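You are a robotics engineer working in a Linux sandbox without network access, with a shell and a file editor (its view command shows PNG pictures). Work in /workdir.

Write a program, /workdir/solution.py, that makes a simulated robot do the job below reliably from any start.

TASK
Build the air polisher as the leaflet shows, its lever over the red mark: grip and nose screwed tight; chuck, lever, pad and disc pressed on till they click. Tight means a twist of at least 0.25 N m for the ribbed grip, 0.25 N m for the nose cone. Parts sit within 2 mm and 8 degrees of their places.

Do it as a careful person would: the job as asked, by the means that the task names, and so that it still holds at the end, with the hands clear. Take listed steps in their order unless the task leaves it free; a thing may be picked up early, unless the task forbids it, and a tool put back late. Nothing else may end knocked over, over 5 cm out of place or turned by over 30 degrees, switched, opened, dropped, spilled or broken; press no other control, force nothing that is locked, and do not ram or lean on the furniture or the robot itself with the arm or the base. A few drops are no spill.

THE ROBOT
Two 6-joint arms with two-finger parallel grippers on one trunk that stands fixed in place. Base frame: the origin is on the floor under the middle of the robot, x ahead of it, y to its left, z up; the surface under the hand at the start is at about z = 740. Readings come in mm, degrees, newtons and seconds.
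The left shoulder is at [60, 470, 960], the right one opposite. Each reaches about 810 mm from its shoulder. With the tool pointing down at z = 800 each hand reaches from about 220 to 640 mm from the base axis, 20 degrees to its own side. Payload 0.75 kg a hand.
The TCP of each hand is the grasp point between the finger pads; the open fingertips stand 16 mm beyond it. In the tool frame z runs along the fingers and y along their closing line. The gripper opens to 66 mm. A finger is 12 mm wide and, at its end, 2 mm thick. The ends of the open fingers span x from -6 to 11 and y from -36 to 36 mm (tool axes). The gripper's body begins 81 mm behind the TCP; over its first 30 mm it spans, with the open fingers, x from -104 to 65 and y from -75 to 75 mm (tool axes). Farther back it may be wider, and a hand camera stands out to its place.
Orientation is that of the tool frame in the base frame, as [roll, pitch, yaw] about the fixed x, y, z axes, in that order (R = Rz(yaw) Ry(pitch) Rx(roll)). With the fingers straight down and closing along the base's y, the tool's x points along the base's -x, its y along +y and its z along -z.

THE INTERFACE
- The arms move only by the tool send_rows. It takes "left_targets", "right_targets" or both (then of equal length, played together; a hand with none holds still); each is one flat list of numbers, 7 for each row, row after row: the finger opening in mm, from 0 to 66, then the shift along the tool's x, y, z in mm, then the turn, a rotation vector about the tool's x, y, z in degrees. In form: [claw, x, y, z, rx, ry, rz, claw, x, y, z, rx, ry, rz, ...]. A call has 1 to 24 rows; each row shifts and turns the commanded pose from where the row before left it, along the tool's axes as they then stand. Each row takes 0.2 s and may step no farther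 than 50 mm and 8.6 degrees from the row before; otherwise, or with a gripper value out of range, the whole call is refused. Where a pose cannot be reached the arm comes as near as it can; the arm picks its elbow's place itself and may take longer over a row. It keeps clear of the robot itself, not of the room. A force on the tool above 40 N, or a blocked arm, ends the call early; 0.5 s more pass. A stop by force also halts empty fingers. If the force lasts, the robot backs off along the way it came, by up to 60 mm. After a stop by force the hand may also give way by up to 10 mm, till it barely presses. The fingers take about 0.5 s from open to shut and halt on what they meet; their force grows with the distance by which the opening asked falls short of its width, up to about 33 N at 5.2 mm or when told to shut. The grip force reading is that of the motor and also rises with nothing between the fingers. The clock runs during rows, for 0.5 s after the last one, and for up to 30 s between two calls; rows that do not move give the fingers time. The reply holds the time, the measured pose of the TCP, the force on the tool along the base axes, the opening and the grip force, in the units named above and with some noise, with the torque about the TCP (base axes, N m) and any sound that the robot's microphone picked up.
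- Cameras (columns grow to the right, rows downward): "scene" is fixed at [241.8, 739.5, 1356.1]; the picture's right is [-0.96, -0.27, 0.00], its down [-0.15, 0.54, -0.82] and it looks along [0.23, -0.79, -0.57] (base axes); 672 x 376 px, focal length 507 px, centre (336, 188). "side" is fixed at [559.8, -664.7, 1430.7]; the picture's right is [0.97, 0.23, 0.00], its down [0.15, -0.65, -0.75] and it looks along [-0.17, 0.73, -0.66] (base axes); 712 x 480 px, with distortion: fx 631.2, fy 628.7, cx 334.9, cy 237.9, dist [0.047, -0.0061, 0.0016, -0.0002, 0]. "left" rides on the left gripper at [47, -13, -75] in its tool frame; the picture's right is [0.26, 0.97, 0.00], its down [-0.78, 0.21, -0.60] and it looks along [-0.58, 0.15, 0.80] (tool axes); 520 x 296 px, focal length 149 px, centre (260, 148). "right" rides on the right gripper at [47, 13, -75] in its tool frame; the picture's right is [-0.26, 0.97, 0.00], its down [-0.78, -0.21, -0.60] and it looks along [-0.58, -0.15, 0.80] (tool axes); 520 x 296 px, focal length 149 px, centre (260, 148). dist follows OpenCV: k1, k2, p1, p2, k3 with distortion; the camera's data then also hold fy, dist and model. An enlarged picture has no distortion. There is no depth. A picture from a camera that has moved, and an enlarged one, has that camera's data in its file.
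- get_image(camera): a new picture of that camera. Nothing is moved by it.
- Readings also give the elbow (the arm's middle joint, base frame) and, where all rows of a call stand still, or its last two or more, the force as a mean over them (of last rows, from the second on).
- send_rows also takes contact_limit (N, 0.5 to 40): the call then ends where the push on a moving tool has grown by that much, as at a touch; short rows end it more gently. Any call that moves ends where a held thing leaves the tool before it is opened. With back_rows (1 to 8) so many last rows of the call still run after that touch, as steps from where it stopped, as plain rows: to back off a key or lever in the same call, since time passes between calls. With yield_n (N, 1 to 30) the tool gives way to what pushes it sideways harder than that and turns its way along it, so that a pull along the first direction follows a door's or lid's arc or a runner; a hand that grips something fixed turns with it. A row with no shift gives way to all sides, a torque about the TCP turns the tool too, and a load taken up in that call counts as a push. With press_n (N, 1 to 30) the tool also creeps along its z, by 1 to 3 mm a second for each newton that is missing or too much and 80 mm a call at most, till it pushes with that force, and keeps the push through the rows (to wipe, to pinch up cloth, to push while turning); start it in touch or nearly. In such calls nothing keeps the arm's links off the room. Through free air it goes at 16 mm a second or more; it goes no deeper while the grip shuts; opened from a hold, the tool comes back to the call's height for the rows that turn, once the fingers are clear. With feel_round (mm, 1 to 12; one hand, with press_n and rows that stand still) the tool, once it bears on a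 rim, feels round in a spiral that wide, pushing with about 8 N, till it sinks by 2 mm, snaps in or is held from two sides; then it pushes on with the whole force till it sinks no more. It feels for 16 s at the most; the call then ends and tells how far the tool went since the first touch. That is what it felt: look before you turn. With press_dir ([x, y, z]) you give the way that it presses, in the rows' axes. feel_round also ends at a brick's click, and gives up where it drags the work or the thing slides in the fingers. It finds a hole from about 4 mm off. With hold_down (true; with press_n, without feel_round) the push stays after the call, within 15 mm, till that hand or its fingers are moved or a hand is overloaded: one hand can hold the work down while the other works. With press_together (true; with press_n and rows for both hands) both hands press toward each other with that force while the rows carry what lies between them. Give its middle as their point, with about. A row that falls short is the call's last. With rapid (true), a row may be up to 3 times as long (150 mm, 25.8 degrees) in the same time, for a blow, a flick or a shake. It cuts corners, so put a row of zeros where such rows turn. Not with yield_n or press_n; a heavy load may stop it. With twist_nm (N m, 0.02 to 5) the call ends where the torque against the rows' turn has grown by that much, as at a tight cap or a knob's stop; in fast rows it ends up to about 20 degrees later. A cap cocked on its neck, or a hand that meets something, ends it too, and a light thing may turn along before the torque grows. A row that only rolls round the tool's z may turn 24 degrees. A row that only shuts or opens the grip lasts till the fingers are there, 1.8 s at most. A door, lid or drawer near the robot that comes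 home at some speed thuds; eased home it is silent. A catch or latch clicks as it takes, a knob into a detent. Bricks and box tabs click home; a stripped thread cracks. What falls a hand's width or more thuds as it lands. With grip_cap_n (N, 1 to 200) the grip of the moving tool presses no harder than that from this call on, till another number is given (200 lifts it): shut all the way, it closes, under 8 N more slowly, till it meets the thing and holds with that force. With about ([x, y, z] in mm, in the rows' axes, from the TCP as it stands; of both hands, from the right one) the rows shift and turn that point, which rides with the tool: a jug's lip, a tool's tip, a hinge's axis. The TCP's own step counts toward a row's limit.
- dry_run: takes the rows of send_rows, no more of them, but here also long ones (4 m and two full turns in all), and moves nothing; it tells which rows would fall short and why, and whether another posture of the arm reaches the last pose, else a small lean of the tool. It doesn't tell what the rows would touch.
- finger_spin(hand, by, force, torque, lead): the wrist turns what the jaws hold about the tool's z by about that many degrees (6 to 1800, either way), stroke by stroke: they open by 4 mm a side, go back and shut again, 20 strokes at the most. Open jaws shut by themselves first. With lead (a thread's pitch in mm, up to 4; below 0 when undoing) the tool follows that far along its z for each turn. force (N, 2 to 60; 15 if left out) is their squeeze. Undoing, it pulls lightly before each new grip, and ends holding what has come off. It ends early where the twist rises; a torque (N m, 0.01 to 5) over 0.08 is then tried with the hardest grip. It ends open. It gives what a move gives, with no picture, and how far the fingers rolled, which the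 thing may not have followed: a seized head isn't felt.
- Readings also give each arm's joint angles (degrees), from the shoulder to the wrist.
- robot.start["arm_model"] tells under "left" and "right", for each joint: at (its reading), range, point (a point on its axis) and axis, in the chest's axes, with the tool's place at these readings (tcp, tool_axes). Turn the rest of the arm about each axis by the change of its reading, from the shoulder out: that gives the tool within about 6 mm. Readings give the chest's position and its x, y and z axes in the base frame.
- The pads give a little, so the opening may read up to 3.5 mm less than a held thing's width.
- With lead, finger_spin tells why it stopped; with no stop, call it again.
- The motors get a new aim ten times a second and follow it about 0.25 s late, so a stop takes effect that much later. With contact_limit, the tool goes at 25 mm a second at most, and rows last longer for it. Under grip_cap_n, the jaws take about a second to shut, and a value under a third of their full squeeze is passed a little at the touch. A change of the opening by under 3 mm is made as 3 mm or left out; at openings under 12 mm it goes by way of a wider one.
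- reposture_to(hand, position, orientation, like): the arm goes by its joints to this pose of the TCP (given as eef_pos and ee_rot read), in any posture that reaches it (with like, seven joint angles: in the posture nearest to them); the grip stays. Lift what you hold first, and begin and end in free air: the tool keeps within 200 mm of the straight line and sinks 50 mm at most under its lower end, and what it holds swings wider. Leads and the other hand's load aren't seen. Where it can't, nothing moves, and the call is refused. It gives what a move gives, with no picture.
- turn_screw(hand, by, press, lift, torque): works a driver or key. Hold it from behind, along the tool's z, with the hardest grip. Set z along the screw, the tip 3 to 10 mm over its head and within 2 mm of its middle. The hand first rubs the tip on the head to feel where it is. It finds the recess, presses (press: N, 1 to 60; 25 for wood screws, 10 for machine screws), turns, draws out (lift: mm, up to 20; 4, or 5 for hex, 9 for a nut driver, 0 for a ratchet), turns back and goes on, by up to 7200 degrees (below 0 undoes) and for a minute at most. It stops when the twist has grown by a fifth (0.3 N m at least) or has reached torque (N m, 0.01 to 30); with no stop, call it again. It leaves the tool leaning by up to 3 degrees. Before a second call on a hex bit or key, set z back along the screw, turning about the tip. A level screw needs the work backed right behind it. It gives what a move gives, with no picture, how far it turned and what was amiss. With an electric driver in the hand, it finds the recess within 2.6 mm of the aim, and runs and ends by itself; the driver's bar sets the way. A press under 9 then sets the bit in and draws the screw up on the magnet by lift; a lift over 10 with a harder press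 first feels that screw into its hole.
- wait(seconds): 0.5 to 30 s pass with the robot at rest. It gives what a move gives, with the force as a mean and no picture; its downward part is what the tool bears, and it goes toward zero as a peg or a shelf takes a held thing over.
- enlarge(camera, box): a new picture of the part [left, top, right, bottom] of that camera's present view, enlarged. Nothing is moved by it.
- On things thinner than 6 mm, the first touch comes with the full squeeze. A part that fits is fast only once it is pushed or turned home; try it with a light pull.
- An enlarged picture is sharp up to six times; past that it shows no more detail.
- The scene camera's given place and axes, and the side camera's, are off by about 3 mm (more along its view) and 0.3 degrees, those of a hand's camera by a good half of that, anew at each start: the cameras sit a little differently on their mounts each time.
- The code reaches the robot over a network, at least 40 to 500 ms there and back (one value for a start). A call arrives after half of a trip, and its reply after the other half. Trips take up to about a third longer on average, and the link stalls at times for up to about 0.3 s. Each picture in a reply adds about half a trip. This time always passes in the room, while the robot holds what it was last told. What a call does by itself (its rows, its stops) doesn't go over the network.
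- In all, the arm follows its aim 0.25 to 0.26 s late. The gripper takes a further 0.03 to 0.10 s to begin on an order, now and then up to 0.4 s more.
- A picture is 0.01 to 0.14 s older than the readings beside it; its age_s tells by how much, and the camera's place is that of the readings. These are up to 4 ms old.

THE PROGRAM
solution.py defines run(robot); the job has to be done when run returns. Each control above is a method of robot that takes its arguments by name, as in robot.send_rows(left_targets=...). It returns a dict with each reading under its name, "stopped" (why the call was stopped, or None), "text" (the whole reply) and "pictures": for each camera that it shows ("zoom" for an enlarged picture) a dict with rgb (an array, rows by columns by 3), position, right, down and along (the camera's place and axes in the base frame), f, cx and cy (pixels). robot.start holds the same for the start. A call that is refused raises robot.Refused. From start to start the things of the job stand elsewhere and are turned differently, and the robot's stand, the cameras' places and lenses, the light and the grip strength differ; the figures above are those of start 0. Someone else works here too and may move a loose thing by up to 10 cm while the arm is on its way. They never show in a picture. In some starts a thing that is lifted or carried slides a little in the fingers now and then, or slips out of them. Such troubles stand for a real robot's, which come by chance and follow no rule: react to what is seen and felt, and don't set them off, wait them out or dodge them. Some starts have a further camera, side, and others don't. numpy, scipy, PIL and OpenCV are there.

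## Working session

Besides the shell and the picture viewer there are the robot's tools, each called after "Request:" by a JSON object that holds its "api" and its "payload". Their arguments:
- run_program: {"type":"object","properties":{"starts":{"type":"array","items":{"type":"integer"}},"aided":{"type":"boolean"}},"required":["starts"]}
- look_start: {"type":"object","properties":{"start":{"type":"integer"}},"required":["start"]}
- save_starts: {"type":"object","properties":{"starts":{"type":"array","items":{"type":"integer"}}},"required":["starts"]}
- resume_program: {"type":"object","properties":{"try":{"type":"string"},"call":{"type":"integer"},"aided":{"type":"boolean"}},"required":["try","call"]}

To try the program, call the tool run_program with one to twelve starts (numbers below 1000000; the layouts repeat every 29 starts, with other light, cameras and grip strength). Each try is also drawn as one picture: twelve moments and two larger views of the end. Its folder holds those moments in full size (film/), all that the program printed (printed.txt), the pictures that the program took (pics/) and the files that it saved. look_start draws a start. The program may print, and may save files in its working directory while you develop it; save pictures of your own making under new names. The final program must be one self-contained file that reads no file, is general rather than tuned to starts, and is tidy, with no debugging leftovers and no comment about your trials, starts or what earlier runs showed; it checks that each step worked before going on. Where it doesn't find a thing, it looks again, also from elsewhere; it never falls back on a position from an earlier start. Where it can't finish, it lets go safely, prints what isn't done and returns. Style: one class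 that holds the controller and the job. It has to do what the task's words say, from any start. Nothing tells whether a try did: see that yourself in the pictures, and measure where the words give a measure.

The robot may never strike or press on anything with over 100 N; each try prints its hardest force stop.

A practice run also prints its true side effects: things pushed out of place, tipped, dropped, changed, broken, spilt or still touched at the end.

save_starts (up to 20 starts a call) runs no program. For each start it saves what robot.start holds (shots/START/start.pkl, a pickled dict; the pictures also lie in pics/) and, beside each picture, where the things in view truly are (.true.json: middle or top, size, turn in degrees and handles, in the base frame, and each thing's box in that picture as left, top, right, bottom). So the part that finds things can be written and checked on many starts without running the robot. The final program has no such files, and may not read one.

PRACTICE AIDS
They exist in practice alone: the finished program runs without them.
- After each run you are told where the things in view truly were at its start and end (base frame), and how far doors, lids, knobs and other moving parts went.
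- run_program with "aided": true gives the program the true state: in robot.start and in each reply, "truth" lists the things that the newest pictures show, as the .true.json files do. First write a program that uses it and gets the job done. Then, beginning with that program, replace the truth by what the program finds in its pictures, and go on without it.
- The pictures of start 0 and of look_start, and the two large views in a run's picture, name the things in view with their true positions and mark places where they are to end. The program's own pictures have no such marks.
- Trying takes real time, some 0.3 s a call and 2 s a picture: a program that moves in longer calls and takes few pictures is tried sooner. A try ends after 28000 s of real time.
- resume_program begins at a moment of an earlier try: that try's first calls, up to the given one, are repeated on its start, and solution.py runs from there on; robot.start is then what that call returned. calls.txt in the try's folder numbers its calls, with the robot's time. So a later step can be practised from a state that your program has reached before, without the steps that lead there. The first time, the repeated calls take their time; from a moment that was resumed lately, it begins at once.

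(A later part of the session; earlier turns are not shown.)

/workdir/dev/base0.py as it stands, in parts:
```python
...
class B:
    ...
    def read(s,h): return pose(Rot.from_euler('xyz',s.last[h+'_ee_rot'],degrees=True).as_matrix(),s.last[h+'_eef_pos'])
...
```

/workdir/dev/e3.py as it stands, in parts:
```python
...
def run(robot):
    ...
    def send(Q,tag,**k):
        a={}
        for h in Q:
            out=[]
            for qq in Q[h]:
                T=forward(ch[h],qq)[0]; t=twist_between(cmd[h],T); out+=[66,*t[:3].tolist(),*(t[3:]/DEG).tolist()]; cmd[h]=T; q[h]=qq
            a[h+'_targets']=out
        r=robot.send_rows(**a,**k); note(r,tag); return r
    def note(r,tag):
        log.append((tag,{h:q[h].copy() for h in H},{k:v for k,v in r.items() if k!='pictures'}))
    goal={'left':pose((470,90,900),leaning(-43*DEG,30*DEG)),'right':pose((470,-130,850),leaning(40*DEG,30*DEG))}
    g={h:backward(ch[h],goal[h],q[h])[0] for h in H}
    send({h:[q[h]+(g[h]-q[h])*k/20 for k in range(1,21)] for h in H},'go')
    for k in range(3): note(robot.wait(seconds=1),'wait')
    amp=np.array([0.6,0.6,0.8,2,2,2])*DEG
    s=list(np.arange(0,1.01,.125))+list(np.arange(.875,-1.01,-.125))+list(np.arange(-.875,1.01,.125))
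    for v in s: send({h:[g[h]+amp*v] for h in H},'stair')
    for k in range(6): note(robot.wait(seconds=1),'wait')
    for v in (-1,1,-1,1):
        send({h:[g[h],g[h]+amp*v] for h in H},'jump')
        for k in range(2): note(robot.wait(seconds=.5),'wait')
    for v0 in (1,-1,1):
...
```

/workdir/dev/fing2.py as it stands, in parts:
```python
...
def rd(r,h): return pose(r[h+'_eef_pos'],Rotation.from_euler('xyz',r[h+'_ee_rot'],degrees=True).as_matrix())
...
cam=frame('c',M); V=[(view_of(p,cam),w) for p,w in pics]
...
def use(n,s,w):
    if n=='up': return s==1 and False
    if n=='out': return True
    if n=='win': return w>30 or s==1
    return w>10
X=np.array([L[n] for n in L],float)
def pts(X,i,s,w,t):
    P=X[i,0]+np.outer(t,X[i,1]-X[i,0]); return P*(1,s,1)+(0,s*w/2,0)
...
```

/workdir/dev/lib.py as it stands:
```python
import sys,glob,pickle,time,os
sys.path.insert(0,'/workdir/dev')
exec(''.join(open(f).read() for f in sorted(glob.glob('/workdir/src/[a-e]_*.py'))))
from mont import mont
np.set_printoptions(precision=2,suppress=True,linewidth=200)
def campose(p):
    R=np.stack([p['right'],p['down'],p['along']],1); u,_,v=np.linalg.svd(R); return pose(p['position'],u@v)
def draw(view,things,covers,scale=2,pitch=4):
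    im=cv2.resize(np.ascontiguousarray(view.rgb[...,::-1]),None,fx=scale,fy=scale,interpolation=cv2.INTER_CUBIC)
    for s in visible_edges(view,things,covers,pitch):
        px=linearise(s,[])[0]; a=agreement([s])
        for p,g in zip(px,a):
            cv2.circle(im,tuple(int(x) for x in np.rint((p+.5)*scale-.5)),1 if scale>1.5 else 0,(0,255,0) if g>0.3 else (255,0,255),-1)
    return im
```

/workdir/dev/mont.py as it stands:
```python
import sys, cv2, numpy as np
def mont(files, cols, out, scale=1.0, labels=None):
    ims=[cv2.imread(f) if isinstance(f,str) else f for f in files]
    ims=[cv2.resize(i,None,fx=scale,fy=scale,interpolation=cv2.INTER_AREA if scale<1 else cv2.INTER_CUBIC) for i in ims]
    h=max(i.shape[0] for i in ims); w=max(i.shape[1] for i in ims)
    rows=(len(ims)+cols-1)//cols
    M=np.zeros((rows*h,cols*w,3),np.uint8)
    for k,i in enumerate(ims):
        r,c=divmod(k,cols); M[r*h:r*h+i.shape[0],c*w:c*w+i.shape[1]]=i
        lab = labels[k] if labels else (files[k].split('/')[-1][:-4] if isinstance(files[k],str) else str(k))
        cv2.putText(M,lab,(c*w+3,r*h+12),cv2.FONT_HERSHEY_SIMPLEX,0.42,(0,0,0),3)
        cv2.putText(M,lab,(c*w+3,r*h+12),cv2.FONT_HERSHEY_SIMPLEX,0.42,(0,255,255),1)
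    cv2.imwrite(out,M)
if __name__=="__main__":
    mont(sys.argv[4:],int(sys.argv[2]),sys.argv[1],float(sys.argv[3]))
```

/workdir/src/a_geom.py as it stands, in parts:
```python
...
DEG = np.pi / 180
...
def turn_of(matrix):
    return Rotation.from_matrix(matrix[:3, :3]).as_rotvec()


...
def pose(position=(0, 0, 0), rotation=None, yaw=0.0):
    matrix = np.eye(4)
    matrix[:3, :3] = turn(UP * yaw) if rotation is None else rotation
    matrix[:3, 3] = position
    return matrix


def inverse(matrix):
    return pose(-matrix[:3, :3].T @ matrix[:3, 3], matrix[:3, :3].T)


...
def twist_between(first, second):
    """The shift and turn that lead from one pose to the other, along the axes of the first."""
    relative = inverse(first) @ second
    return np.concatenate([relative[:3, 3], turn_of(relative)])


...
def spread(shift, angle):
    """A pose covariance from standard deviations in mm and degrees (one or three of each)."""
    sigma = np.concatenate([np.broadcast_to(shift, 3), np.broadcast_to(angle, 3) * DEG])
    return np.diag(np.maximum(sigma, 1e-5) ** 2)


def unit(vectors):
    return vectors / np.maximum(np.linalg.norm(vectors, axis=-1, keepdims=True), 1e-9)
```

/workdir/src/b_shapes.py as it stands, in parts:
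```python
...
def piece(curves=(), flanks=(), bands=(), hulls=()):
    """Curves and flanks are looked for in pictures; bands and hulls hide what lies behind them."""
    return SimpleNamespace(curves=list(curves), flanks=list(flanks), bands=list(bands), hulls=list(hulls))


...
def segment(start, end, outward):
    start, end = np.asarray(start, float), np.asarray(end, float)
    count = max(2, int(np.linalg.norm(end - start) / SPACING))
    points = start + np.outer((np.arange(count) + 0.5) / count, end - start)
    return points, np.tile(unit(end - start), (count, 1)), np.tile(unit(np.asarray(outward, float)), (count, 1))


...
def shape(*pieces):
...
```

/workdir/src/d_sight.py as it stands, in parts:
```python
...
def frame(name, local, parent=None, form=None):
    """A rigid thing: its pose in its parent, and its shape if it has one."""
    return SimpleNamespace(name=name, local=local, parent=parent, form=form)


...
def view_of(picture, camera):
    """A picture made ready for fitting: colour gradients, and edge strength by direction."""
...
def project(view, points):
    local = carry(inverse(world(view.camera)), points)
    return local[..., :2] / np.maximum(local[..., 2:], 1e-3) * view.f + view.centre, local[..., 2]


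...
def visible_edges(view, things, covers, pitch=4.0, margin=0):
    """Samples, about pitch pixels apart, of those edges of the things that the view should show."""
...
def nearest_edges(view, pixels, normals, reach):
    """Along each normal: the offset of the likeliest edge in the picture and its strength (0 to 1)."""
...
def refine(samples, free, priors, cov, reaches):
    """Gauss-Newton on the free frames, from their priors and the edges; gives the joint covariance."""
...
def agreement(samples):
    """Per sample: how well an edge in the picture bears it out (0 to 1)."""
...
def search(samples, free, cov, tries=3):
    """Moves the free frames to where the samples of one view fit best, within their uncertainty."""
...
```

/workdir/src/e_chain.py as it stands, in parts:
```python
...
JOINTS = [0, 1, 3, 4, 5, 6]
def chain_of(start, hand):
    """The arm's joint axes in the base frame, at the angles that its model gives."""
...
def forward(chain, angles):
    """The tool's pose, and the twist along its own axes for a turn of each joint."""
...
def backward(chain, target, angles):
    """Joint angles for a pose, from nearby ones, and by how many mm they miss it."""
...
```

View /workdir/dev/m1.png

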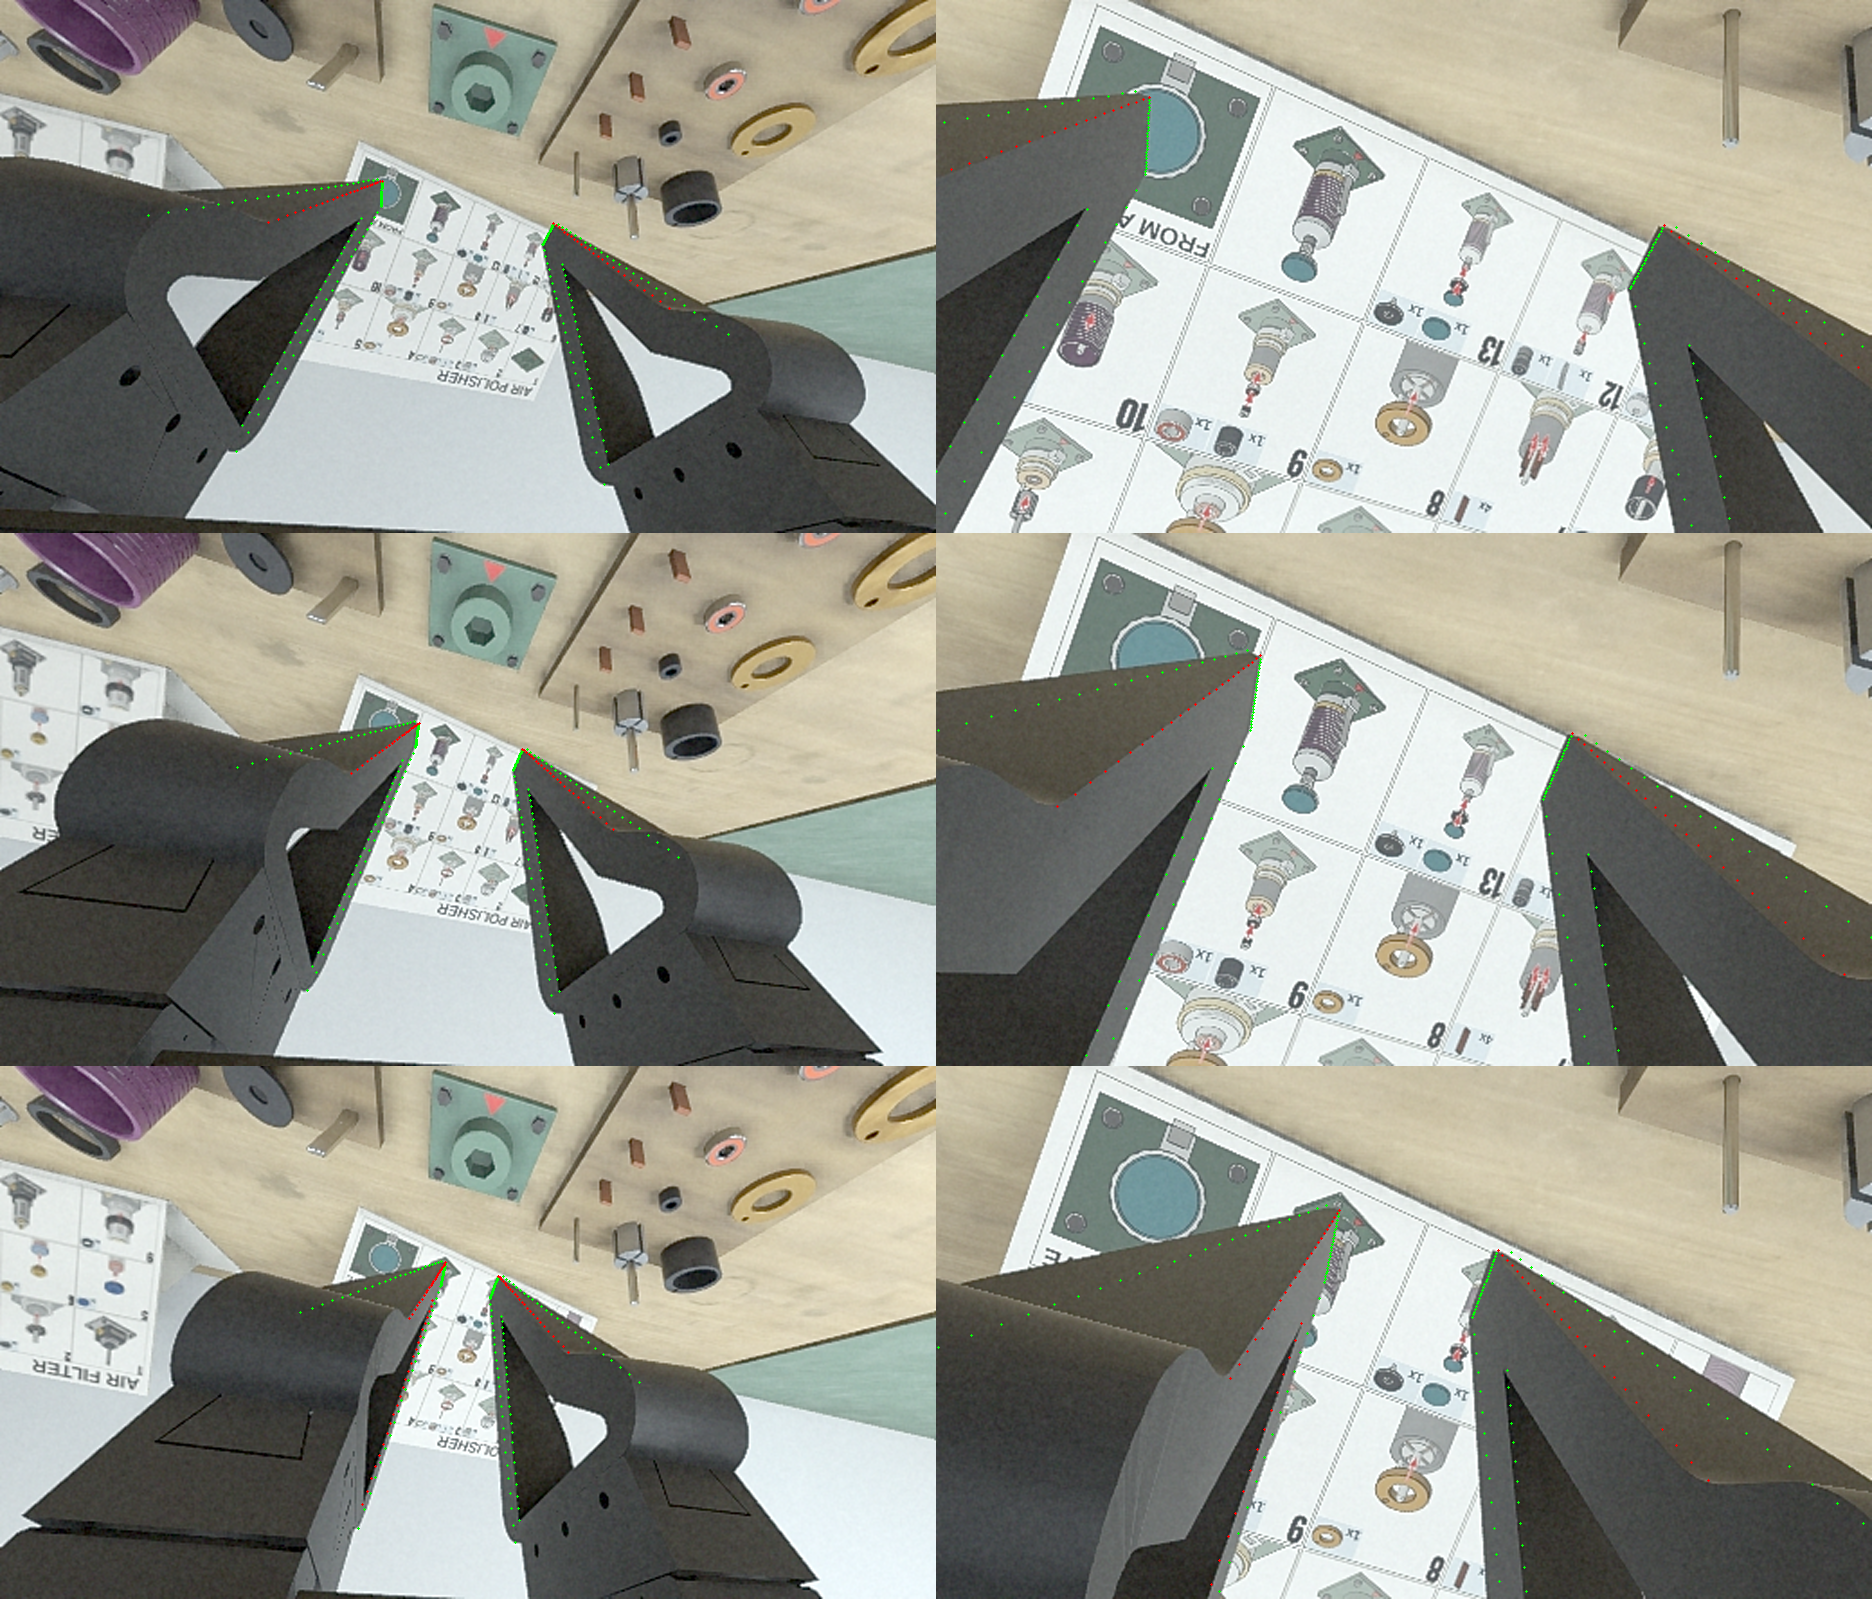

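```bash
cd /workdir/dev; cat >> fing2.py <<'EOF'
X[4,1]=(19.6,27.4,-37)
T={'tip':(.1,.9),'low':(.03,.8),'win':(.08,.9),'out':(.03,.7)}
dy=np.zeros(5)
ws=[66,39.8,20,0]
def obs(X,dy):
  for v,w in V:
    if w<10: continue
    for i,n in enumerate(L):
        if n=='up': continue
        for s in(-1,1):
            if not use(n,s,w): continue
            t=np.linspace(*T[n],30); yield v,i,s,w,t
for reach in (5,3,2,1.5,1):
    O=[]
    for v,i,s,w,t in obs(X,dy):
        P=pts(X,i,s,w,t)+(0,dy[ws.index(w)],0); px=project(v,P)[0]; d=unit(px[-1]-px[0]); nn=np.tile(d[::-1]*(1,-1),(len(t),1))
        g,k=nearest_edges(v,px,nn,reach); k=k*((px>3)&(px<v.size-4)).all(1); O.append((v,i,s,w,t,px+g[:,None]*nn,nn,k))
    X0=X.copy()
    def res(x):
        XX=x[:30].reshape(5,2,3); r=[(XX-X0).ravel()*.05,(XX-X0)[:,:,2].ravel()*[0,0,1,1,0,1,0,1,0,1],x[30:]*.1]
        r.append((XX[0,1]-XX[2,0])*3)
        for v,i,s,w,t,q,nn,k in O: r.append(((project(v,pts(XX,i,s,w,t)+(0,x[30+ws.index(w)],0))[0]-q)*nn).sum(1)*k)
        return np.concatenate(r)
    s_=least_squares(res,np.r_[X.ravel(),dy],loss='cauchy',f_scale=.5); X=s_.x[:30].reshape(5,2,3); dy=s_.x[30:]
    print(np.std(s_.fun),dy)
for n,x in zip(L,X): print(n,x[0],x[1])
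pickle.dump(X,open('fingX.pkl','wb'))
def fshape(s,X): return shape(piece([segment(*(pts(X,i,s,0,np.array(T[n]))),(0,0,1)) for i,n in enumerate(L) if n!='up']))
out=[]
for k in range(20):
    st=pickle.load(open(f'../shots/{k}/start.pkl','rb'))
    for h in('left','right'):
        M=inverse(rd(st,h))@campose(st['pictures'][h]); m=frame('m',np.eye(4)); cam=frame('c',M,m); v=view_of(st['pictures'][h],cam)
        F=[frame('f',pose((0,s*st[h+'_grip_width']/2,0)),None,fshape(s,X)) for s in(-1,1)]
        m.local=pose(M[:3,3]); cam.local=pose((0,0,0),M[:3,:3])
        S=visible_edges(v,F,[],2); p0=m.local; cov=spread(2.5,.2); search(S,[m],cov); refine(S,[m],[p0],cov,(1.5,1,1))
        t=twist_between(p0,m.local); out.append(t); 
        if k<6: print(k,h,M[:3,3],t[:3],t[3:]/DEG,m.local[:3,3],round(agreement(S).mean(),2),st['pictures'][h]['f'])
out=np.array(out); print(out[0::2].mean(0),out[1::2].mean(0),out.mean(0),out.std(0))
EOF
python fing2.py
```

```text
0.9122395014474511 [-0.27 -0.28 -0.27  0.    0.  ]
0.6194110901376245 [-0.27 -0.28 -0.26  0.    0.  ]
0.40611609163465384 [-0.27 -0.27 -0.26  0.    0.  ]
0.327332510094595 [-0.27 -0.27 -0.26  0.    0.  ]
0.2709135797202312 [-0.27 -0.27 -0.26  0.    0.  ]
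tip [27.46  0.15 19.26] [-1.72 -0.07 18.02]
up [ 8.4  0.3 18.3] [ 19.6   5.5 -37. ]
low [-1.72 -0.06 18.02] [-28.26   7.35 -55.97]
win [2.27 1.77 2.28] [-17.5    7.2  -52.99]
out [ 7.94  2.24 18.64] [ 19.06  26.33 -36.99]
0 left [ 47.75 -12.22 -76.4 ] [-0.02  0.12  0.19] [-0.04 -0.04 -0.08] [ 47.73 -12.09 -76.2 ] 0.6 148.8
0 right [ 47.41  13.55 -76.44] [-1.02 -2.07  3.85] [0.08 0.07 0.  ] [ 46.39  11.48 -72.59] 0.54 148.8
1 left [ 46.66 -12.64 -75.91] [-0.64  1.01  4.46] [-0.02  0.04 -0.06] [ 46.03 -11.62 -71.45] 0.64 148.8
1 right [ 46.71  12.08 -76.31] [-0.19  1.48  2.67] [-0.16 -0.01  0.21] [ 46.52  13.56 -73.63] 0.63 148.8
2 left [ 46.67 -13.2  -76.34] [ 1.57 -0.64  1.15] [-0.01 -0.03 -0.13] [ 48.23 -13.84 -75.18] 0.61 148.8
2 right [ 47.31  11.68 -76.5 ] [-0.02 -1.01  4.09] [ 0.09 -0.04  0.02] [ 47.29  10.67 -72.41] 0.54 148.8
3 left [ 47.35 -11.95 -76.38] [-1.39  0.49  2.63] [ 0.06  0.04 -0.05] [ 45.96 -11.45 -73.75] 0.6 148.8
3 right [ 47.18  13.18 -76.6 ] [ 0.95 -0.68  2.75] [0.05 0.07 0.07] [ 48.12  12.5  -73.85] 0.62 148.8
4 left [ 47.3  -13.33 -76.47] [ 1.77  0.05 -0.02] [ 0.03 -0.02 -0.17] [ 49.07 -13.28 -76.49] 0.63 148.8
4 right [ 47.58  12.21 -76.96] [0.43 0.54 0.21] [ 0.12  0.06 -0.11] [ 48.01  12.76 -76.75] 0.6 148.8
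5 left [ 47.71 -12.72 -76.18] [-1.16  0.91  4.87] [-0.13  0.06  0.04] [ 46.55 -11.8  -71.31] 0.63 148.8
5 right [ 47.58  12.58 -76.59] [-0.22  0.09  4.03] [-0.07  0.03  0.06] [ 47.36  12.67 -72.56] 0.66 148.8
[-0.05  0.11  2.55 -0.    0.   -0.  ] [ 0.26 -0.25  3.16  0.    0.    0.  ] [ 0.11 -0.07  2.86 -0.    0.   -0.  ] [1.18 1.28 1.44 0.   0.   0.  ]
```

```bash
cd /workdir/dev; cat > fr2.py <<'EOF'
from lib import *
def rd(r,h): return pose(r[h+'_eef_pos'],Rotation.from_euler('xyz',r[h+'_ee_rot'],degrees=True).as_matrix())
for d,h in (('0','right'),('1','left'),('1','right')):
  m,log=pickle.load(open(f'../runs/008_start{d}/log.pkl','rb'))
  ch=chain_of({'arm_model':m,'chest position':[0,0,960],'chest axes':np.eye(3)},h)
  g=log[0][1][h]; print(d,h)
  for i,(tag,q,r) in enumerate(log):
    if i not in (0,3,12,20,28,36,44,50,51,54,57,60,63,64,66,67,69,70): continue
    T=rd(r,h); qr=backward(ch,T,g)[0]
    print('%-6s'%tag,'%5.2f'%((q[h]-g)[0]/DEG),'q',(qr-g)/DEG,'lag',(q[h]-qr)/DEG,'xyz',(forward(ch,q[h])[0]-T)[:3,3].round(1),r[h+'_wrist_force'])
EOF
python fr2.py; python - <<'EOF'
from lib import *
st,log=pickle.load(open('../runs/005_start0/log.pkl','rb'))
def rd(r,h): return pose(r[h+'_eef_pos'],Rotation.from_euler('xyz',r[h+'_ee_rot'],degrees=True).as_matrix())
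for e in [e for e in log if e[0]=='move'][:24]:
    h=e[1]; ch=chain_of(st,h); T=rd(e[3],h); q=backward(ch,T,np.array(e[3][h+'_joint angles'])[JOINTS]*DEG)[0]; c=backward(ch,e[2],q)[0]
    print(h,(q/DEG).round(),(c-q)/DEG,(e[2]-T)[:3,3].round(1),e[3][h+'_wrist_force'])
EOF
```

```text
0 right
go      0.00 q [ 0.1  -0.67 -0.67  0.95  0.65 -0.52] lag [-0.1   0.67  0.67 -0.95 -0.65  0.52] xyz [-1.1 -3.9 -9.2] [1.5, 0.5, 2.6]
wait    0.00 q [ 0.1  -0.62 -0.45  0.71  0.58 -0.3 ] lag [-0.1   0.62  0.45 -0.71 -0.58  0.3 ] xyz [-0.4 -2.9 -7.5] [0.9, 1.5, 1.8]
stair   0.60 q [ 0.46 -0.01  0.45  2.77  2.04  1.47] lag [ 0.14  0.61  0.35 -0.77 -0.04  0.53] xyz [-2.7 -2.1 -7.5] [0.1, 0.9, 1.3]
stair   0.00 q [-0.01  0.06  0.25  1.56  0.7  -0.99] lag [ 0.01 -0.06 -0.25 -1.56 -0.7   0.99] xyz [4.3 0.7 3.2] [-3.3, -3.3, -0.1]
stair  -0.60 q [-0.46  0.04 -0.49 -1.79 -1.55 -1.7 ] lag [-0.14 -0.64 -0.31 -0.21 -0.45 -0.3 ] xyz [4.3 1.5 8.8] [-0.9, -1.3, -0.7]
stair   0.00 q [-0.09  0.01 -0.32  0.48 -0.18 -0.26] lag [ 0.09 -0.01  0.32 -0.48  0.18  0.26] xyz [-2.  -1.5 -2.2] [1.7, 0.9, -0.5]
stair   0.60 q [0.5  0.09 0.33 2.26 1.97 1.96] lag [ 0.1   0.51  0.47 -0.26  0.03  0.04] xyz [-3.5 -2.3 -7.4] [1.0, 0.4, 1.8]
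wait    0.60 q [0.6  0.23 0.58 2.67 1.97 1.7 ] lag [-0.    0.37  0.22 -0.67  0.03  0.3 ] xyz [-1.1 -2.3 -4.7] [-0.3, 0.5, 0.9]
jump   -0.60 q [-0.47  0.16 -0.17 -0.78 -1.68 -2.66] lag [-0.13 -0.76 -0.63 -1.22 -0.32  0.66] xyz [ 6.5  1.7 11.7] [-1.8, -0.7, -1.2]
jump    0.60 q [0.46 0.2  0.31 2.67 1.97 1.64] lag [ 0.14  0.4   0.49 -0.67  0.03  0.36] xyz [-3.3 -2.4 -6.5] [2.0, 0.3, 1.2]
jump   -0.60 q [-0.37  0.19 -0.1  -1.2  -1.77 -2.01] lag [-0.23 -0.79 -0.7  -0.8  -0.23  0.01] xyz [ 6.9  1.5 12.2] [-2.9, -1.1, -1.1]
jump    0.60 q [0.36 0.19 0.53 3.23 1.58 0.68] lag [ 0.24  0.41  0.27 -1.23  0.42  1.32] xyz [-3.3 -2.2 -6. ] [1.0, 1.1, 1.9]
jump    1.20 q [0.99 0.37 1.56 4.84 3.38 2.98] lag [ 0.21  0.83  0.04 -0.84  0.62  1.02] xyz [-3.6 -2.3 -8.6] [0.7, 0.9, 1.7]
dither  0.00 q [-0.02  0.31  0.16  1.35  0.34 -0.99] lag [ 0.02 -0.31 -0.16 -1.35 -0.34  0.99] xyz [3.1 0.3 4.4] [-2.6, -3.3, -1.8]
jump   -1.20 q [-1.22  0.3  -0.94 -2.13 -3.87 -5.21] lag [ 0.02 -1.5  -0.66 -1.87 -0.13  1.21] xyz [ 6.5  2.5 19. ] [0.0, 0.1, -3.1]
dither  0.00 q [ 0.03  0.28  0.04  0.84 -0.22 -0.66] lag [-0.03 -0.28 -0.04 -0.84  0.22  0.66] xyz [ 1.  -1.   2.5] [0.5, 2.3, -0.2]
jump    1.20 q [0.96 0.52 1.13 5.05 3.96 2.81] lag [ 0.24  0.68  0.47 -1.05  0.04  1.19] xyz [-3.9 -2.9 -8.9] [1.0, 1.3, 1.7]
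dither  0.00 q [-0.12  0.48 -0.01  0.87  0.23 -0.55] lag [ 0.12 -0.48  0.01 -0.87 -0.23  0.55] xyz [1.3 0.9 4.8] [3.0, 1.3, -0.6]
1 left
go      0.00 q [ 0.13 -0.98  0.33  0.15  0.05  0.24] lag [-0.13  0.98 -0.33 -0.15 -0.05 -0.24] xyz [ 1.7  0.5 -7.3] [0.4, -1.2, 1.7]
wait    0.00 q [ 0.08 -0.9   0.55  0.1  -0.14  0.33] lag [-0.08  0.9  -0.55 -0.1   0.14 -0.33] xyz [ 1.8 -0.3 -5.5] [-0.2, 0.9, 1.4]
stair   0.60 q [0.42 0.21 0.47 1.81 2.14 1.68] lag [ 0.18  0.39  0.33  0.19 -0.14  0.32] xyz [-2.8 -0.3 -5.6] [-0.4, 0.2, 0.5]
stair   0.00 q [ 0.04  0.23  0.17  0.49  0.5  -0.01] lag [-0.04 -0.23 -0.17 -0.49 -0.5   0.01] xyz [ 2.9 -0.8  4.2] [-1.9, 0.7, -0.2]
stair  -0.60 q [-0.5   0.2  -0.76 -1.31 -1.55 -2.38] lag [-0.1  -0.8  -0.04 -0.69 -0.45  0.38] xyz [3.2 0.2 9.1] [-1.2, 1.6, -1.8]
stair   0.00 q [-0.14  0.17 -0.57  0.13 -0.01 -0.39] lag [ 0.14 -0.17  0.57 -0.13  0.01  0.39] xyz [-2.8  1.1 -2. ] [-0.3, 0.4, -0.2]
stair   0.60 q [0.47 0.31 0.21 2.18 2.09 1.51] lag [ 0.13  0.29  0.59 -0.18 -0.09  0.49] xyz [-3.   1.6 -6.4] [1.2, 0.1, 0.7]
wait    0.60 q [0.54 0.4  0.52 2.23 2.08 1.46] lag [ 0.06  0.2   0.28 -0.23 -0.08  0.54] xyz [-1.1  1.  -3.5] [-0.6, 0.9, 0.8]
jump   -0.60 q [-0.51  0.41 -0.72 -1.43 -1.41 -2.39] lag [-0.09 -1.01 -0.08 -0.57 -0.59  0.39] xyz [ 3.6 -0.6 11.7] [0.6, -0.4, -1.4]
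jump    0.60 q [0.31 0.39 0.13 2.47 1.98 1.31] lag [ 0.29  0.21  0.67 -0.47  0.02  0.69] xyz [-4.1  1.4 -6.3] [1.7, -0.6, 1.2]
jump   -0.60 q [-0.63  0.37 -0.75 -0.99 -1.1  -2.53] lag [ 0.03 -0.97 -0.05 -1.01 -0.9   0.53] xyz [ 3.9 -1.3 11.6] [-0.9, 2.0, -1.1]
jump    0.60 q [0.55 0.36 0.3  1.53 2.05 2.02] lag [ 0.05  0.24  0.5   0.47 -0.05 -0.02] xyz [-3.   0.9 -5.3] [2.2, -1.5, 0.6]
jump    1.20 q [1.01 0.37 1.58 3.86 3.66 3.83] lag [0.19 0.83 0.02 0.14 0.34 0.17] xyz [-3.3  0.1 -8.4] [0.3, -0.4, 1.7]
dither  0.00 q [ 0.08  0.39 -0.32  0.1   0.43  0.16] lag [-0.08 -0.39  0.32 -0.1  -0.43 -0.16] xyz [0.7 0.7 2.5] [-2.8, 1.7, -0.3]
jump   -1.20 q [-1.14  0.4  -1.25 -3.46 -3.44 -4.13] lag [-0.06 -1.6  -0.35 -0.54 -0.56  0.13] xyz [ 4.3 -1.8 19.7] [1.0, -0.3, -1.8]
dither  0.00 q [ 0.03  0.38 -0.46  0.14  0.59 -0.43] lag [-0.03 -0.38  0.46 -0.14 -0.59  0.43] xyz [0.2 0.6 1.7] [0.7, -1.4, 1.0]
jump    1.20 q [1.2  0.73 0.82 3.93 4.13 3.89] lag [-0.    0.47  0.78  0.07 -0.13  0.11] xyz [-3.4  3.1 -8.9] [-0.2, -0.1, 1.6]
dither  0.00 q [ 0.07  0.79 -0.34  0.2   0.26 -0.02] lag [-0.07 -0.79  0.34 -0.2  -0.26  0.02] xyz [0.6 0.9 5.9] [-0.7, -1.0, -0.4]
1 right
go      0.00 q [ 0.25 -0.59 -0.26  0.55  0.25 -0.2 ] lag [-0.25  0.59  0.26 -0.55 -0.25  0.2 ] xyz [ 0.5 -3.6 -6.6] [1.7, 0.9, 2.2]
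wait    0.00 q [ 0.16 -0.49 -0.05  0.79  0.05 -0.59] lag [-0.16  0.49  0.05 -0.79 -0.05  0.59] xyz [ 0.8 -2.7 -4.8] [1.4, 1.1, 2.3]
stair   0.60 q [0.46 0.26 0.24 3.21 2.29 0.91] lag [ 0.14  0.34  0.56 -1.21 -0.29  1.09] xyz [-2.2 -2.7 -5.9] [-1.1, -1.2, 1.4]
stair   0.00 q [ 0.07  0.26  0.33  1.12  0.22 -0.96] lag [-0.07 -0.26 -0.33 -1.12 -0.22  0.96] xyz [3.9 0.3 4.7] [0.2, -0.7, 0.7]
stair  -0.60 q [-0.44  0.18 -0.46 -1.21 -1.42 -2.32] lag [-0.16 -0.78 -0.34 -0.79 -0.58  0.32] xyz [ 5.6  1.3 10.6] [-2.9, -2.4, -0.9]
stair   0.00 q [-0.24  0.15 -0.47  1.03  0.13 -0.8 ] lag [ 0.24 -0.15  0.47 -1.03 -0.13  0.8 ] xyz [-2.2 -0.8 -1.2] [1.1, 0.8, 0.3]
stair   0.60 q [0.39 0.21 0.39 3.07 2.3  0.98] lag [ 0.21  0.39  0.41 -1.07 -0.3   1.02] xyz [-2.1 -1.5 -5.5] [2.0, 0.4, 1.6]
wait    0.60 q [0.57 0.31 0.68 2.7  2.21 1.3 ] lag [ 0.03  0.29  0.12 -0.7  -0.21  0.7 ] xyz [-0.1 -1.1 -3. ] [-1.0, -0.1, 1.3]
jump   -0.60 q [-0.34  0.26  0.07 -0.78 -1.51 -2.57] lag [-0.26 -0.86 -0.87 -1.22 -0.49  0.57] xyz [ 8.9  2.1 14.4] [-1.4, -0.8, -1.9]
jump    0.60 q [0.62 0.28 0.27 1.9  2.16 2.04] lag [-0.02  0.32  0.53  0.1  -0.16 -0.04] xyz [-2.7 -2.3 -5.7] [0.0, -0.3, 1.5]
jump   -0.60 q [-0.58  0.29 -0.35 -0.7  -1.22 -2.84] lag [-0.02 -0.89 -0.45 -1.3  -0.78  0.84] xyz [ 6.3  2.7 12.6] [-1.7, -0.9, -0.8]
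jump    0.60 q [0.27 0.23 0.37 2.39 1.92 1.38] lag [ 0.33  0.37  0.43 -0.39  0.08  0.62] xyz [-4.5 -0.6 -6. ] [1.5, 1.3, 1.3]
jump    1.20 q [0.85 0.68 1.24 4.56 3.81 3.14] lag [ 0.35  0.52  0.36 -0.56  0.19  0.86] xyz [-4.6 -1.1 -7. ] [1.6, 0.2, 1.6]
dither  0.00 q [-0.05  0.6   0.04  0.78  0.46 -0.41] lag [ 0.05 -0.6  -0.04 -0.78 -0.46  0.41] xyz [2.6 1.3 6.6] [-1.1, -1.1, -1.8]
jump   -1.20 q [-1.33  0.55 -1.16 -2.16 -3.29 -5.16] lag [ 0.13 -1.75 -0.44 -1.84 -0.71  1.16] xyz [ 6.4  3.9 21.1] [-0.4, 0.5, -2.8]
dither  0.00 q [ 0.05  0.54  0.13  0.41  0.34 -0.16] lag [-0.05 -0.54 -0.13 -0.41 -0.34  0.16] xyz [2.9 1.  6.3] [-0.7, -1.5, -1.9]
jump    1.20 q [1.37 0.75 1.1  4.33 3.94 3.83] lag [-0.17  0.45  0.5  -0.33  0.06  0.17] xyz [-2.  -4.5 -6.9] [-0.6, 0.1, 2.9]
dither  0.00 q [-0.07  0.73 -0.25  1.03  0.52 -0.83] lag [ 0.07 -0.73  0.25 -1.03 -0.52  0.83] xyz [1.7 0.3 6.2] [-2.3, -1.7, -1.7]
left [ 30. -20. 123.   0.  67.   0.] [-0.01 -0.42 -0.02 -0.29  0.04 -0.09] [0.2 1.  2.1] [4.5, -3.7, 2.8]
right [ 30. -20. 123.   1.  67.   0.] [ 0.21 -0.31 -0.1  -0.65  0.11  0.27] [ 0.4 -1.   2. ] [3.7, 2.8, 1.9]
left [ 30. -20. 123.   0.  67.   0.] [ 0.   -0.29 -0.2  -0.29  0.1  -0.08] [0.8 0.6 2.5] [2.6, -2.6, 0.6]
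left [ 34.  -6. 135.   0.  25.  -1.] [ 0.17  1.07  0.15 -0.39 -0.22  0.49] [-1.5  0.5 -7. ] [0.8, -0.5, 3.4]
left [ 34.   3. 138.   1.  12.  -1.] [ 0.04  0.95  0.22 -0.52  0.02  0.54] [-3.   2.2 -6.9] [0.8, 0.6, 3.0]
left [ 42.  10. 124. -13.  37.  53.] [ 0.12  0.93 -0.25 -0.22  0.01  0.47] [-0.3 -0.1 -4.7] [-4.0, 3.7, 0.3]
left [ 20.   8. 132.  31.  31. -75.] [-0.05  0.13 -0.42 -1.    0.35  0.68] [1.4 0.9 0.3] [-1.2, 0.2, -1.5]
left [ 20.   1. 128.  24.  41. -66.] [ 0.07 -0.96 -0.64 -0.64  0.15  0.57] [ 4.5 -0.8  8.3] [-0.1, -1.4, -3.9]
left [ 29.   5. 122.   1.  28.  -1.] [ 0.35  0.95 -0.63 -1.29 -0.22  1.36] [ 2.9 -2.  -2.9] [-3.3, 3.2, 1.0]
left [ 29.   7. 123.   1.  25.  -1.] [ 0.23  0.91  0.21 -0.96 -0.23  1.08] [-1.9  0.8 -7.4] [0.8, -0.8, 3.1]
left [ 36.  15. 107. -10.  48.  48.] [ 0.1   0.93 -0.61 -0.16  0.36  0.44] [ 0.9 -0.8 -4. ] [-4.7, 3.7, -0.1]
left [ 17.  13. 115.  23.  41. -63.] [ 0.04 -0.59 -0.07 -0.64 -0.26  0.31] [2.2 0.7 4.2] [0.1, -0.3, -1.9]
left [ 17.  11. 115.  22.  44. -61.] [ 0.11 -1.39 -0.59 -0.94 -0.03  0.89] [ 5.3 -0.2 12.1] [-0.1, -0.2, -3.6]
left [ 25.  16. 106.   1.  33.  -1.] [ 0.36  0.75 -0.8  -1.45 -0.06  1.41] [ 3.5 -1.9 -1.5] [-4.1, 2.7, 0.2]
left [ 25.  18. 107.   1.  30.  -1.] [ 0.3   0.74  0.23 -1.44 -0.18  1.29] [-1.8  0.9 -7.3] [1.8, 0.2, 1.4]
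left [31. 27. 89. -9. 55. 45.] [ 0.11  0.51 -0.31 -0.33  0.06  0.47] [ 0.8 -0.5 -2.6] [-5.2, 3.7, -0.1]
left [ 15.  24.  99.  20.  46. -57.] [ 0.01 -1.15 -0.06 -0.71 -0.12  0.46] [2.7 1.  9.4] [0.9, -0.9, -2.4]
left [ 15.  23.  98.  20.  49. -57.] [ 0.1  -1.79 -0.48 -0.95  0.03  0.84] [ 4.9  0.2 16.6] [-0.1, -0.5, -4.6]
left [ 42.   3. 126.   1.  27.  -2.] [ 0.62 -0.86  0.51 -1.42 -0.77  1.84] [-1.1 -1.6  4.1] [4.0, -4.8, -1.0]
left [ 42.   9. 129.   2.  16.  -2.] [ 0.43  1.15  0.21 -1.96 -0.58  2.38] [-2.3  0.6 -8.1] [1.3, 0.3, 1.6]
left [ 50.  16. 115. -12.  40.  51.] [ 0.27  1.04 -0.67 -0.04  0.38  0.37] [-0.5 -1.9 -4.5] [-3.1, 3.6, -0.1]
left [ 30.  14. 122.  28.  34. -70.] [ 0.18 -0.35 -0.07 -0.82 -0.41  0.88] [ 2.  -0.3  2.3] [0.8, 0.1, -0.5]
left [ 30.   8. 119.  23.  43. -63.] [ 0.22 -1.25 -0.57 -1.1   0.11  1.3 ] [ 4.  -1.3 10.3] [-0.6, -1.1, -4.1]
left [ 35.  14. 109.   1.  32.  -1.] [ 0.38  0.85 -0.66 -1.19 -0.2   1.3 ] [ 2.4 -2.8 -2.8] [-3.8, 3.4, 1.4]
```

```bash
cd /workdir; python - <<'EOF'
s=open('dev/e3.py').read()
i=s.index("    for k in range(3): note"); j=s.index("    pickle.dump")
s=s[:i]+'''    amp=np.array([0.6,-0.6,0.8,1,1,1])*DEG
    v=0
    send({h:[g[h]+amp*x for x in (1,2,3,4)] for h in H},'go'); v=4
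    for step,n in ((.3,1),(.1,3),(.03,10),(.03,3),(.01,3),(.005,12),(1,1)):
        for k in range(8):
            send({h:[g[h]+amp*(v+step*(i+1)) for i in range(n)] for h in H},'%g*%d'%(step,n)); v+=step*n
    r=robot.enlarge(camera='left',box=[200,50,280,170]); print(r['pictures']['zoom']['rgb'].shape,r['pictures']['zoom']['f'],[k for k in r])
    r=robot.enlarge(camera='left',box=[200,50,300,150]); print(r['pictures']['zoom']['rgb'].shape,r['pictures']['zoom']['f'])
    r=robot.enlarge(camera='left',box=[0,50,300,100]); print(r['pictures']['zoom']['rgb'].shape,r['pictures']['zoom']['f'])
    r=robot.get_image(camera='left'); print([k for k in r],[k for k in r['pictures']['left']])
'''+s[j:]
open('dev/e4.py','w').write(s)
EOF
cat src/[a-e]_*.py dev/e4.py > solution.py
```

```text
(no output)
```

Request:
{"api": "run_program", "payload": {"starts": [0]}}

```text
start 0: the program ran to its end; ended at 92 s after 62 calls; force stops 0; side effects: none; picture: runs/009_start0/film.png
truly, at the start (base frame, mm): tail head middle [341.0, -118.0, 771.0], turned -94.0 degrees; exhaust ring middle [328.0, -257.0, 760.0], turned -94.0 degrees; locating pin middle [533.0, 113.0, 779.0], turned -92.0 degrees; ball bearing middle [381.0, 175.0, 762.0], turned -92.0 degrees; end plate middle [385.0, 249.0, 760.0], turned -92.0 degrees; ball bearing middle [434.0, 174.0, 762.0], turned -92.0 degrees; end plate middle [459.0, 247.0, 760.0], turned -92.0 degrees; motor cylinder middle [535.0, 245.0, 776.0], turned -92.0 degrees; rotor middle [530.0, 171.0, 796.0], turned -92.0 degrees; vane middle [379.0, 117.0, 765.0], turned -92.0 degrees; vane middle [415.0, 116.0, 765.0], turned -92.0 degrees; vane middle [451.0, 115.0, 765.0], turned -92.0 degrees; vane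 middle [487.0, 114.0, 765.0], turned -92.0 degrees; shaft spacer middle [480.0, 172.0, 764.0], turned -92.0 degrees; ribbed grip middle [480.0, -263.0, 794.0], turned -94.0 degrees; nose cone middle [422.0, -163.0, 771.0], turned -94.0 degrees
truly, at the end (base frame, mm): tail head middle [341.0, -118.0, 771.0], turned -94.0 degrees; exhaust ring middle [328.0, -257.0, 760.0], turned -94.0 degrees; locating pin middle [533.0, 113.0, 779.0], turned -92.0 degrees; ball bearing middle [381.0, 175.0, 762.0], turned -92.0 degrees; end plate middle [385.0, 249.0, 760.0], turned -92.0 degrees; ball bearing middle [434.0, 174.0, 762.0], turned -92.0 degrees; end plate middle [459.0, 247.0, 760.0], turned -92.0 degrees; motor cylinder middle [535.0, 245.0, 776.0], turned -92.0 degrees; rotor middle [530.0, 171.0, 796.0], turned -92.0 degrees; vane middle [379.0, 117.0, 765.0], turned -92.0 degrees; vane middle [415.0, 116.0, 765.0], turned -92.0 degrees; vane middle [451.0, 115.0, 765.0], turned -92.0 degrees; vane middle [487.0, 114.0, 765.0], turned -92.0 degrees; shaft spacer middle [480.0, 172.0, 764.0], turned -92.0 degrees; ribbed grip middle [480.0, -263.0, 794.0], turned -94.0 degrees; nose cone middle [422.0, -163.0, 771.0], turned -94.0 degrees
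(296, 520, 3) 367.0 ['stopped', 'text', '2.47 times; it has an f, cx and cy of its own', 'pictures']
(296, 520, 3) 440.4
(296, 520, 3) 257.9
['stopped', 'text', 'taken', 'pictures'] ['position', 'right', 'down', 'along', 'f', 'cx', 'cy', 'age_s', 'rgb']
```

```bash
cd /workdir/dev; cat > fr3.py <<'EOF'
from lib import *
def rd(r,h): return pose(r[h+'_eef_pos'],Rotation.from_euler('xyz',r[h+'_ee_rot'],degrees=True).as_matrix())
m,log=pickle.load(open(f'../runs/009_start0/log.pkl','rb'))
for h in ('left','right'):
  ch=chain_of({'arm_model':m,'chest position':[0,0,960],'chest axes':np.eye(3)},h)
  g=log[0][1][h]; D={}
  for i,(tag,q,r) in enumerate(log):
    T=rd(r,h); qr=backward(ch,T,g)[0]; C=forward(ch,q[h])[0]
    D.setdefault(tag,[]).append(np.r_[(q[h]-qr)/DEG,(C-T)[:3,3],turn_of(C@inverse(T))/DEG])
  for t,d in D.items():
    d=np.array(d); print(h,'%-8s'%t,d.mean(0)[:6],'sd',d.std(0))
  print(np.array(D['0.01*3']))
EOF
python fr3.py
```

```text
left go       [ 0.15 -0.6   0.59  0.16 -0.36  0.01] sd [ 0.    1.13  0.05  0.11  0.42  0.26  0.03  0.26 10.37  0.69  0.39  0.28]
left 0.3*1    [ 0.11 -1.68  0.4   0.4   0.03  0.02] sd [0.05 0.07 0.14 0.17 0.17 0.24 0.72 0.7  0.43 0.11 0.19 0.12]
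left 0.1*3    [ 0.09 -1.64  0.45  0.42  0.02 -0.06] sd [0.05 0.07 0.15 0.16 0.15 0.19 0.45 0.24 0.27 0.09 0.12 0.13]
left 0.03*10  [-0.1  -1.52 -0.12  0.36  0.53 -0.29] sd [0.12 0.05 0.2  0.27 0.25 0.37 0.85 0.61 0.65 0.15 0.15 0.19]
left 0.03*3   [-0.3  -1.5  -0.44  0.13  1.05  0.02] sd [0.07 0.02 0.06 0.1  0.13 0.09 0.68 0.36 0.26 0.09 0.09 0.08]
left 0.01*3   [-0.46 -1.38 -0.51  0.15  1.17 -0.09] sd [0.07 0.05 0.04 0.08 0.06 0.23 0.29 0.26 0.22 0.01 0.07 0.15]
left 0.005*12 [-0.4  -1.22 -0.27  0.33  1.11 -0.41] sd [0.11 0.04 0.24 0.05 0.26 0.11 1.15 0.28 1.26 0.1  0.12 0.11]
left 1*1      [-0.12 -2.22  0.9   0.54  0.76 -0.43] sd [0.06 0.2  0.16 0.12 0.15 0.26 0.42 0.35 0.97 0.16 0.13 0.17]
[[-0.35 -1.47 -0.44  0.01  1.07  0.16  2.47  0.68 13.73 -0.75 -0.42  0.3 ]
 [-0.39 -1.4  -0.5   0.06  1.1   0.11  2.74  0.69 13.44 -0.74 -0.37  0.32]
 [-0.38 -1.39 -0.51  0.09  1.14  0.14  2.52  0.61 13.44 -0.73 -0.31  0.34]
 [-0.45 -1.42 -0.47  0.15  1.18  0.06  2.7   1.12 13.44 -0.73 -0.26  0.36]
 [-0.54 -1.36 -0.52  0.21  1.24 -0.03  3.17  1.34 13.25 -0.72 -0.2   0.38]
 [-0.52 -1.36 -0.52  0.19  1.17 -0.39  3.25  1.15 13.25 -0.73 -0.37  0.02]
 [-0.5  -1.32 -0.57  0.21  1.21 -0.36  3.12  0.96 13.15 -0.72 -0.32  0.04]
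 [-0.53 -1.31 -0.54  0.27  1.22 -0.39  3.1   1.18 12.96 -0.71 -0.26  0.06]]
right go       [ 0.03 -0.48  0.84 -0.54 -0.56  0.36] sd [0.21 1.06 0.03 0.07 0.39 0.44 0.33 1.95 9.13 0.56 0.44 0.14]
right 0.3*1    [ 0.2  -1.52  0.56 -0.7  -0.02  0.65] sd [0.05 0.07 0.13 0.27 0.21 0.32 0.49 0.58 0.2  0.14 0.14 0.13]
right 0.1*3    [ 0.17 -1.37  0.49 -0.56  0.17  0.6 ] sd [0.07 0.06 0.08 0.28 0.08 0.32 0.47 0.57 0.66 0.13 0.15 0.13]
right 0.03*10  [-0.05 -1.4   0.18 -0.51  0.48  0.36] sd [0.13 0.04 0.17 0.28 0.21 0.38 0.69 0.71 0.87 0.13 0.1  0.16]
right 0.03*3   [-0.08 -1.47 -0.3  -0.44  1.13  0.16] sd [0.05 0.04 0.07 0.22 0.12 0.3  0.38 0.52 0.4  0.12 0.05 0.16]
right 0.01*3   [ 0.01 -1.43 -0.46 -0.35  1.35  0.37] sd [0.02 0.05 0.1  0.15 0.07 0.21 0.15 0.58 0.17 0.07 0.08 0.16]
right 0.005*12 [ 0.13 -1.27 -0.3   0.19  1.03 -0.15] sd [0.08 0.02 0.27 0.09 0.39 0.08 0.97 0.2  1.12 0.1  0.13 0.1 ]
right 1*1      [ 0.57 -2.04  0.62  0.04  0.8   0.25] sd [0.11 0.1  0.1  0.17 0.17 0.27 0.38 0.78 0.59 0.07 0.16 0.12]
[[-0.01 -1.5  -0.33 -0.52  1.25  0.4   0.96  0.56 12.13  0.33 -0.47  0.14]
 [ 0.01 -1.48 -0.37 -0.49  1.3   0.44  0.85  0.75 12.13  0.32 -0.41  0.12]
 [ 0.   -1.44 -0.37 -0.44  1.3   0.43  0.74  0.74 11.83  0.32 -0.36  0.1 ]
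 [ 0.02 -1.46 -0.38 -0.46  1.27  0.47  0.83  0.93 12.04  0.36 -0.4   0.07]
 [-0.02 -1.42 -0.51 -0.26  1.39  0.33  1.02  1.41 12.34  0.44 -0.31  0.07]
 [ 0.01 -1.4  -0.55 -0.29  1.42  0.52  0.91  1.6  12.34  0.44 -0.25 -0.06]
 [ 0.02 -1.39 -0.57 -0.26  1.48  0.54  0.8   1.69 12.35  0.44 -0.2  -0.08]
 [ 0.06 -1.35 -0.58 -0.05  1.39 -0.17  0.49  2.38 12.25  0.51 -0.33  0.49]]
```

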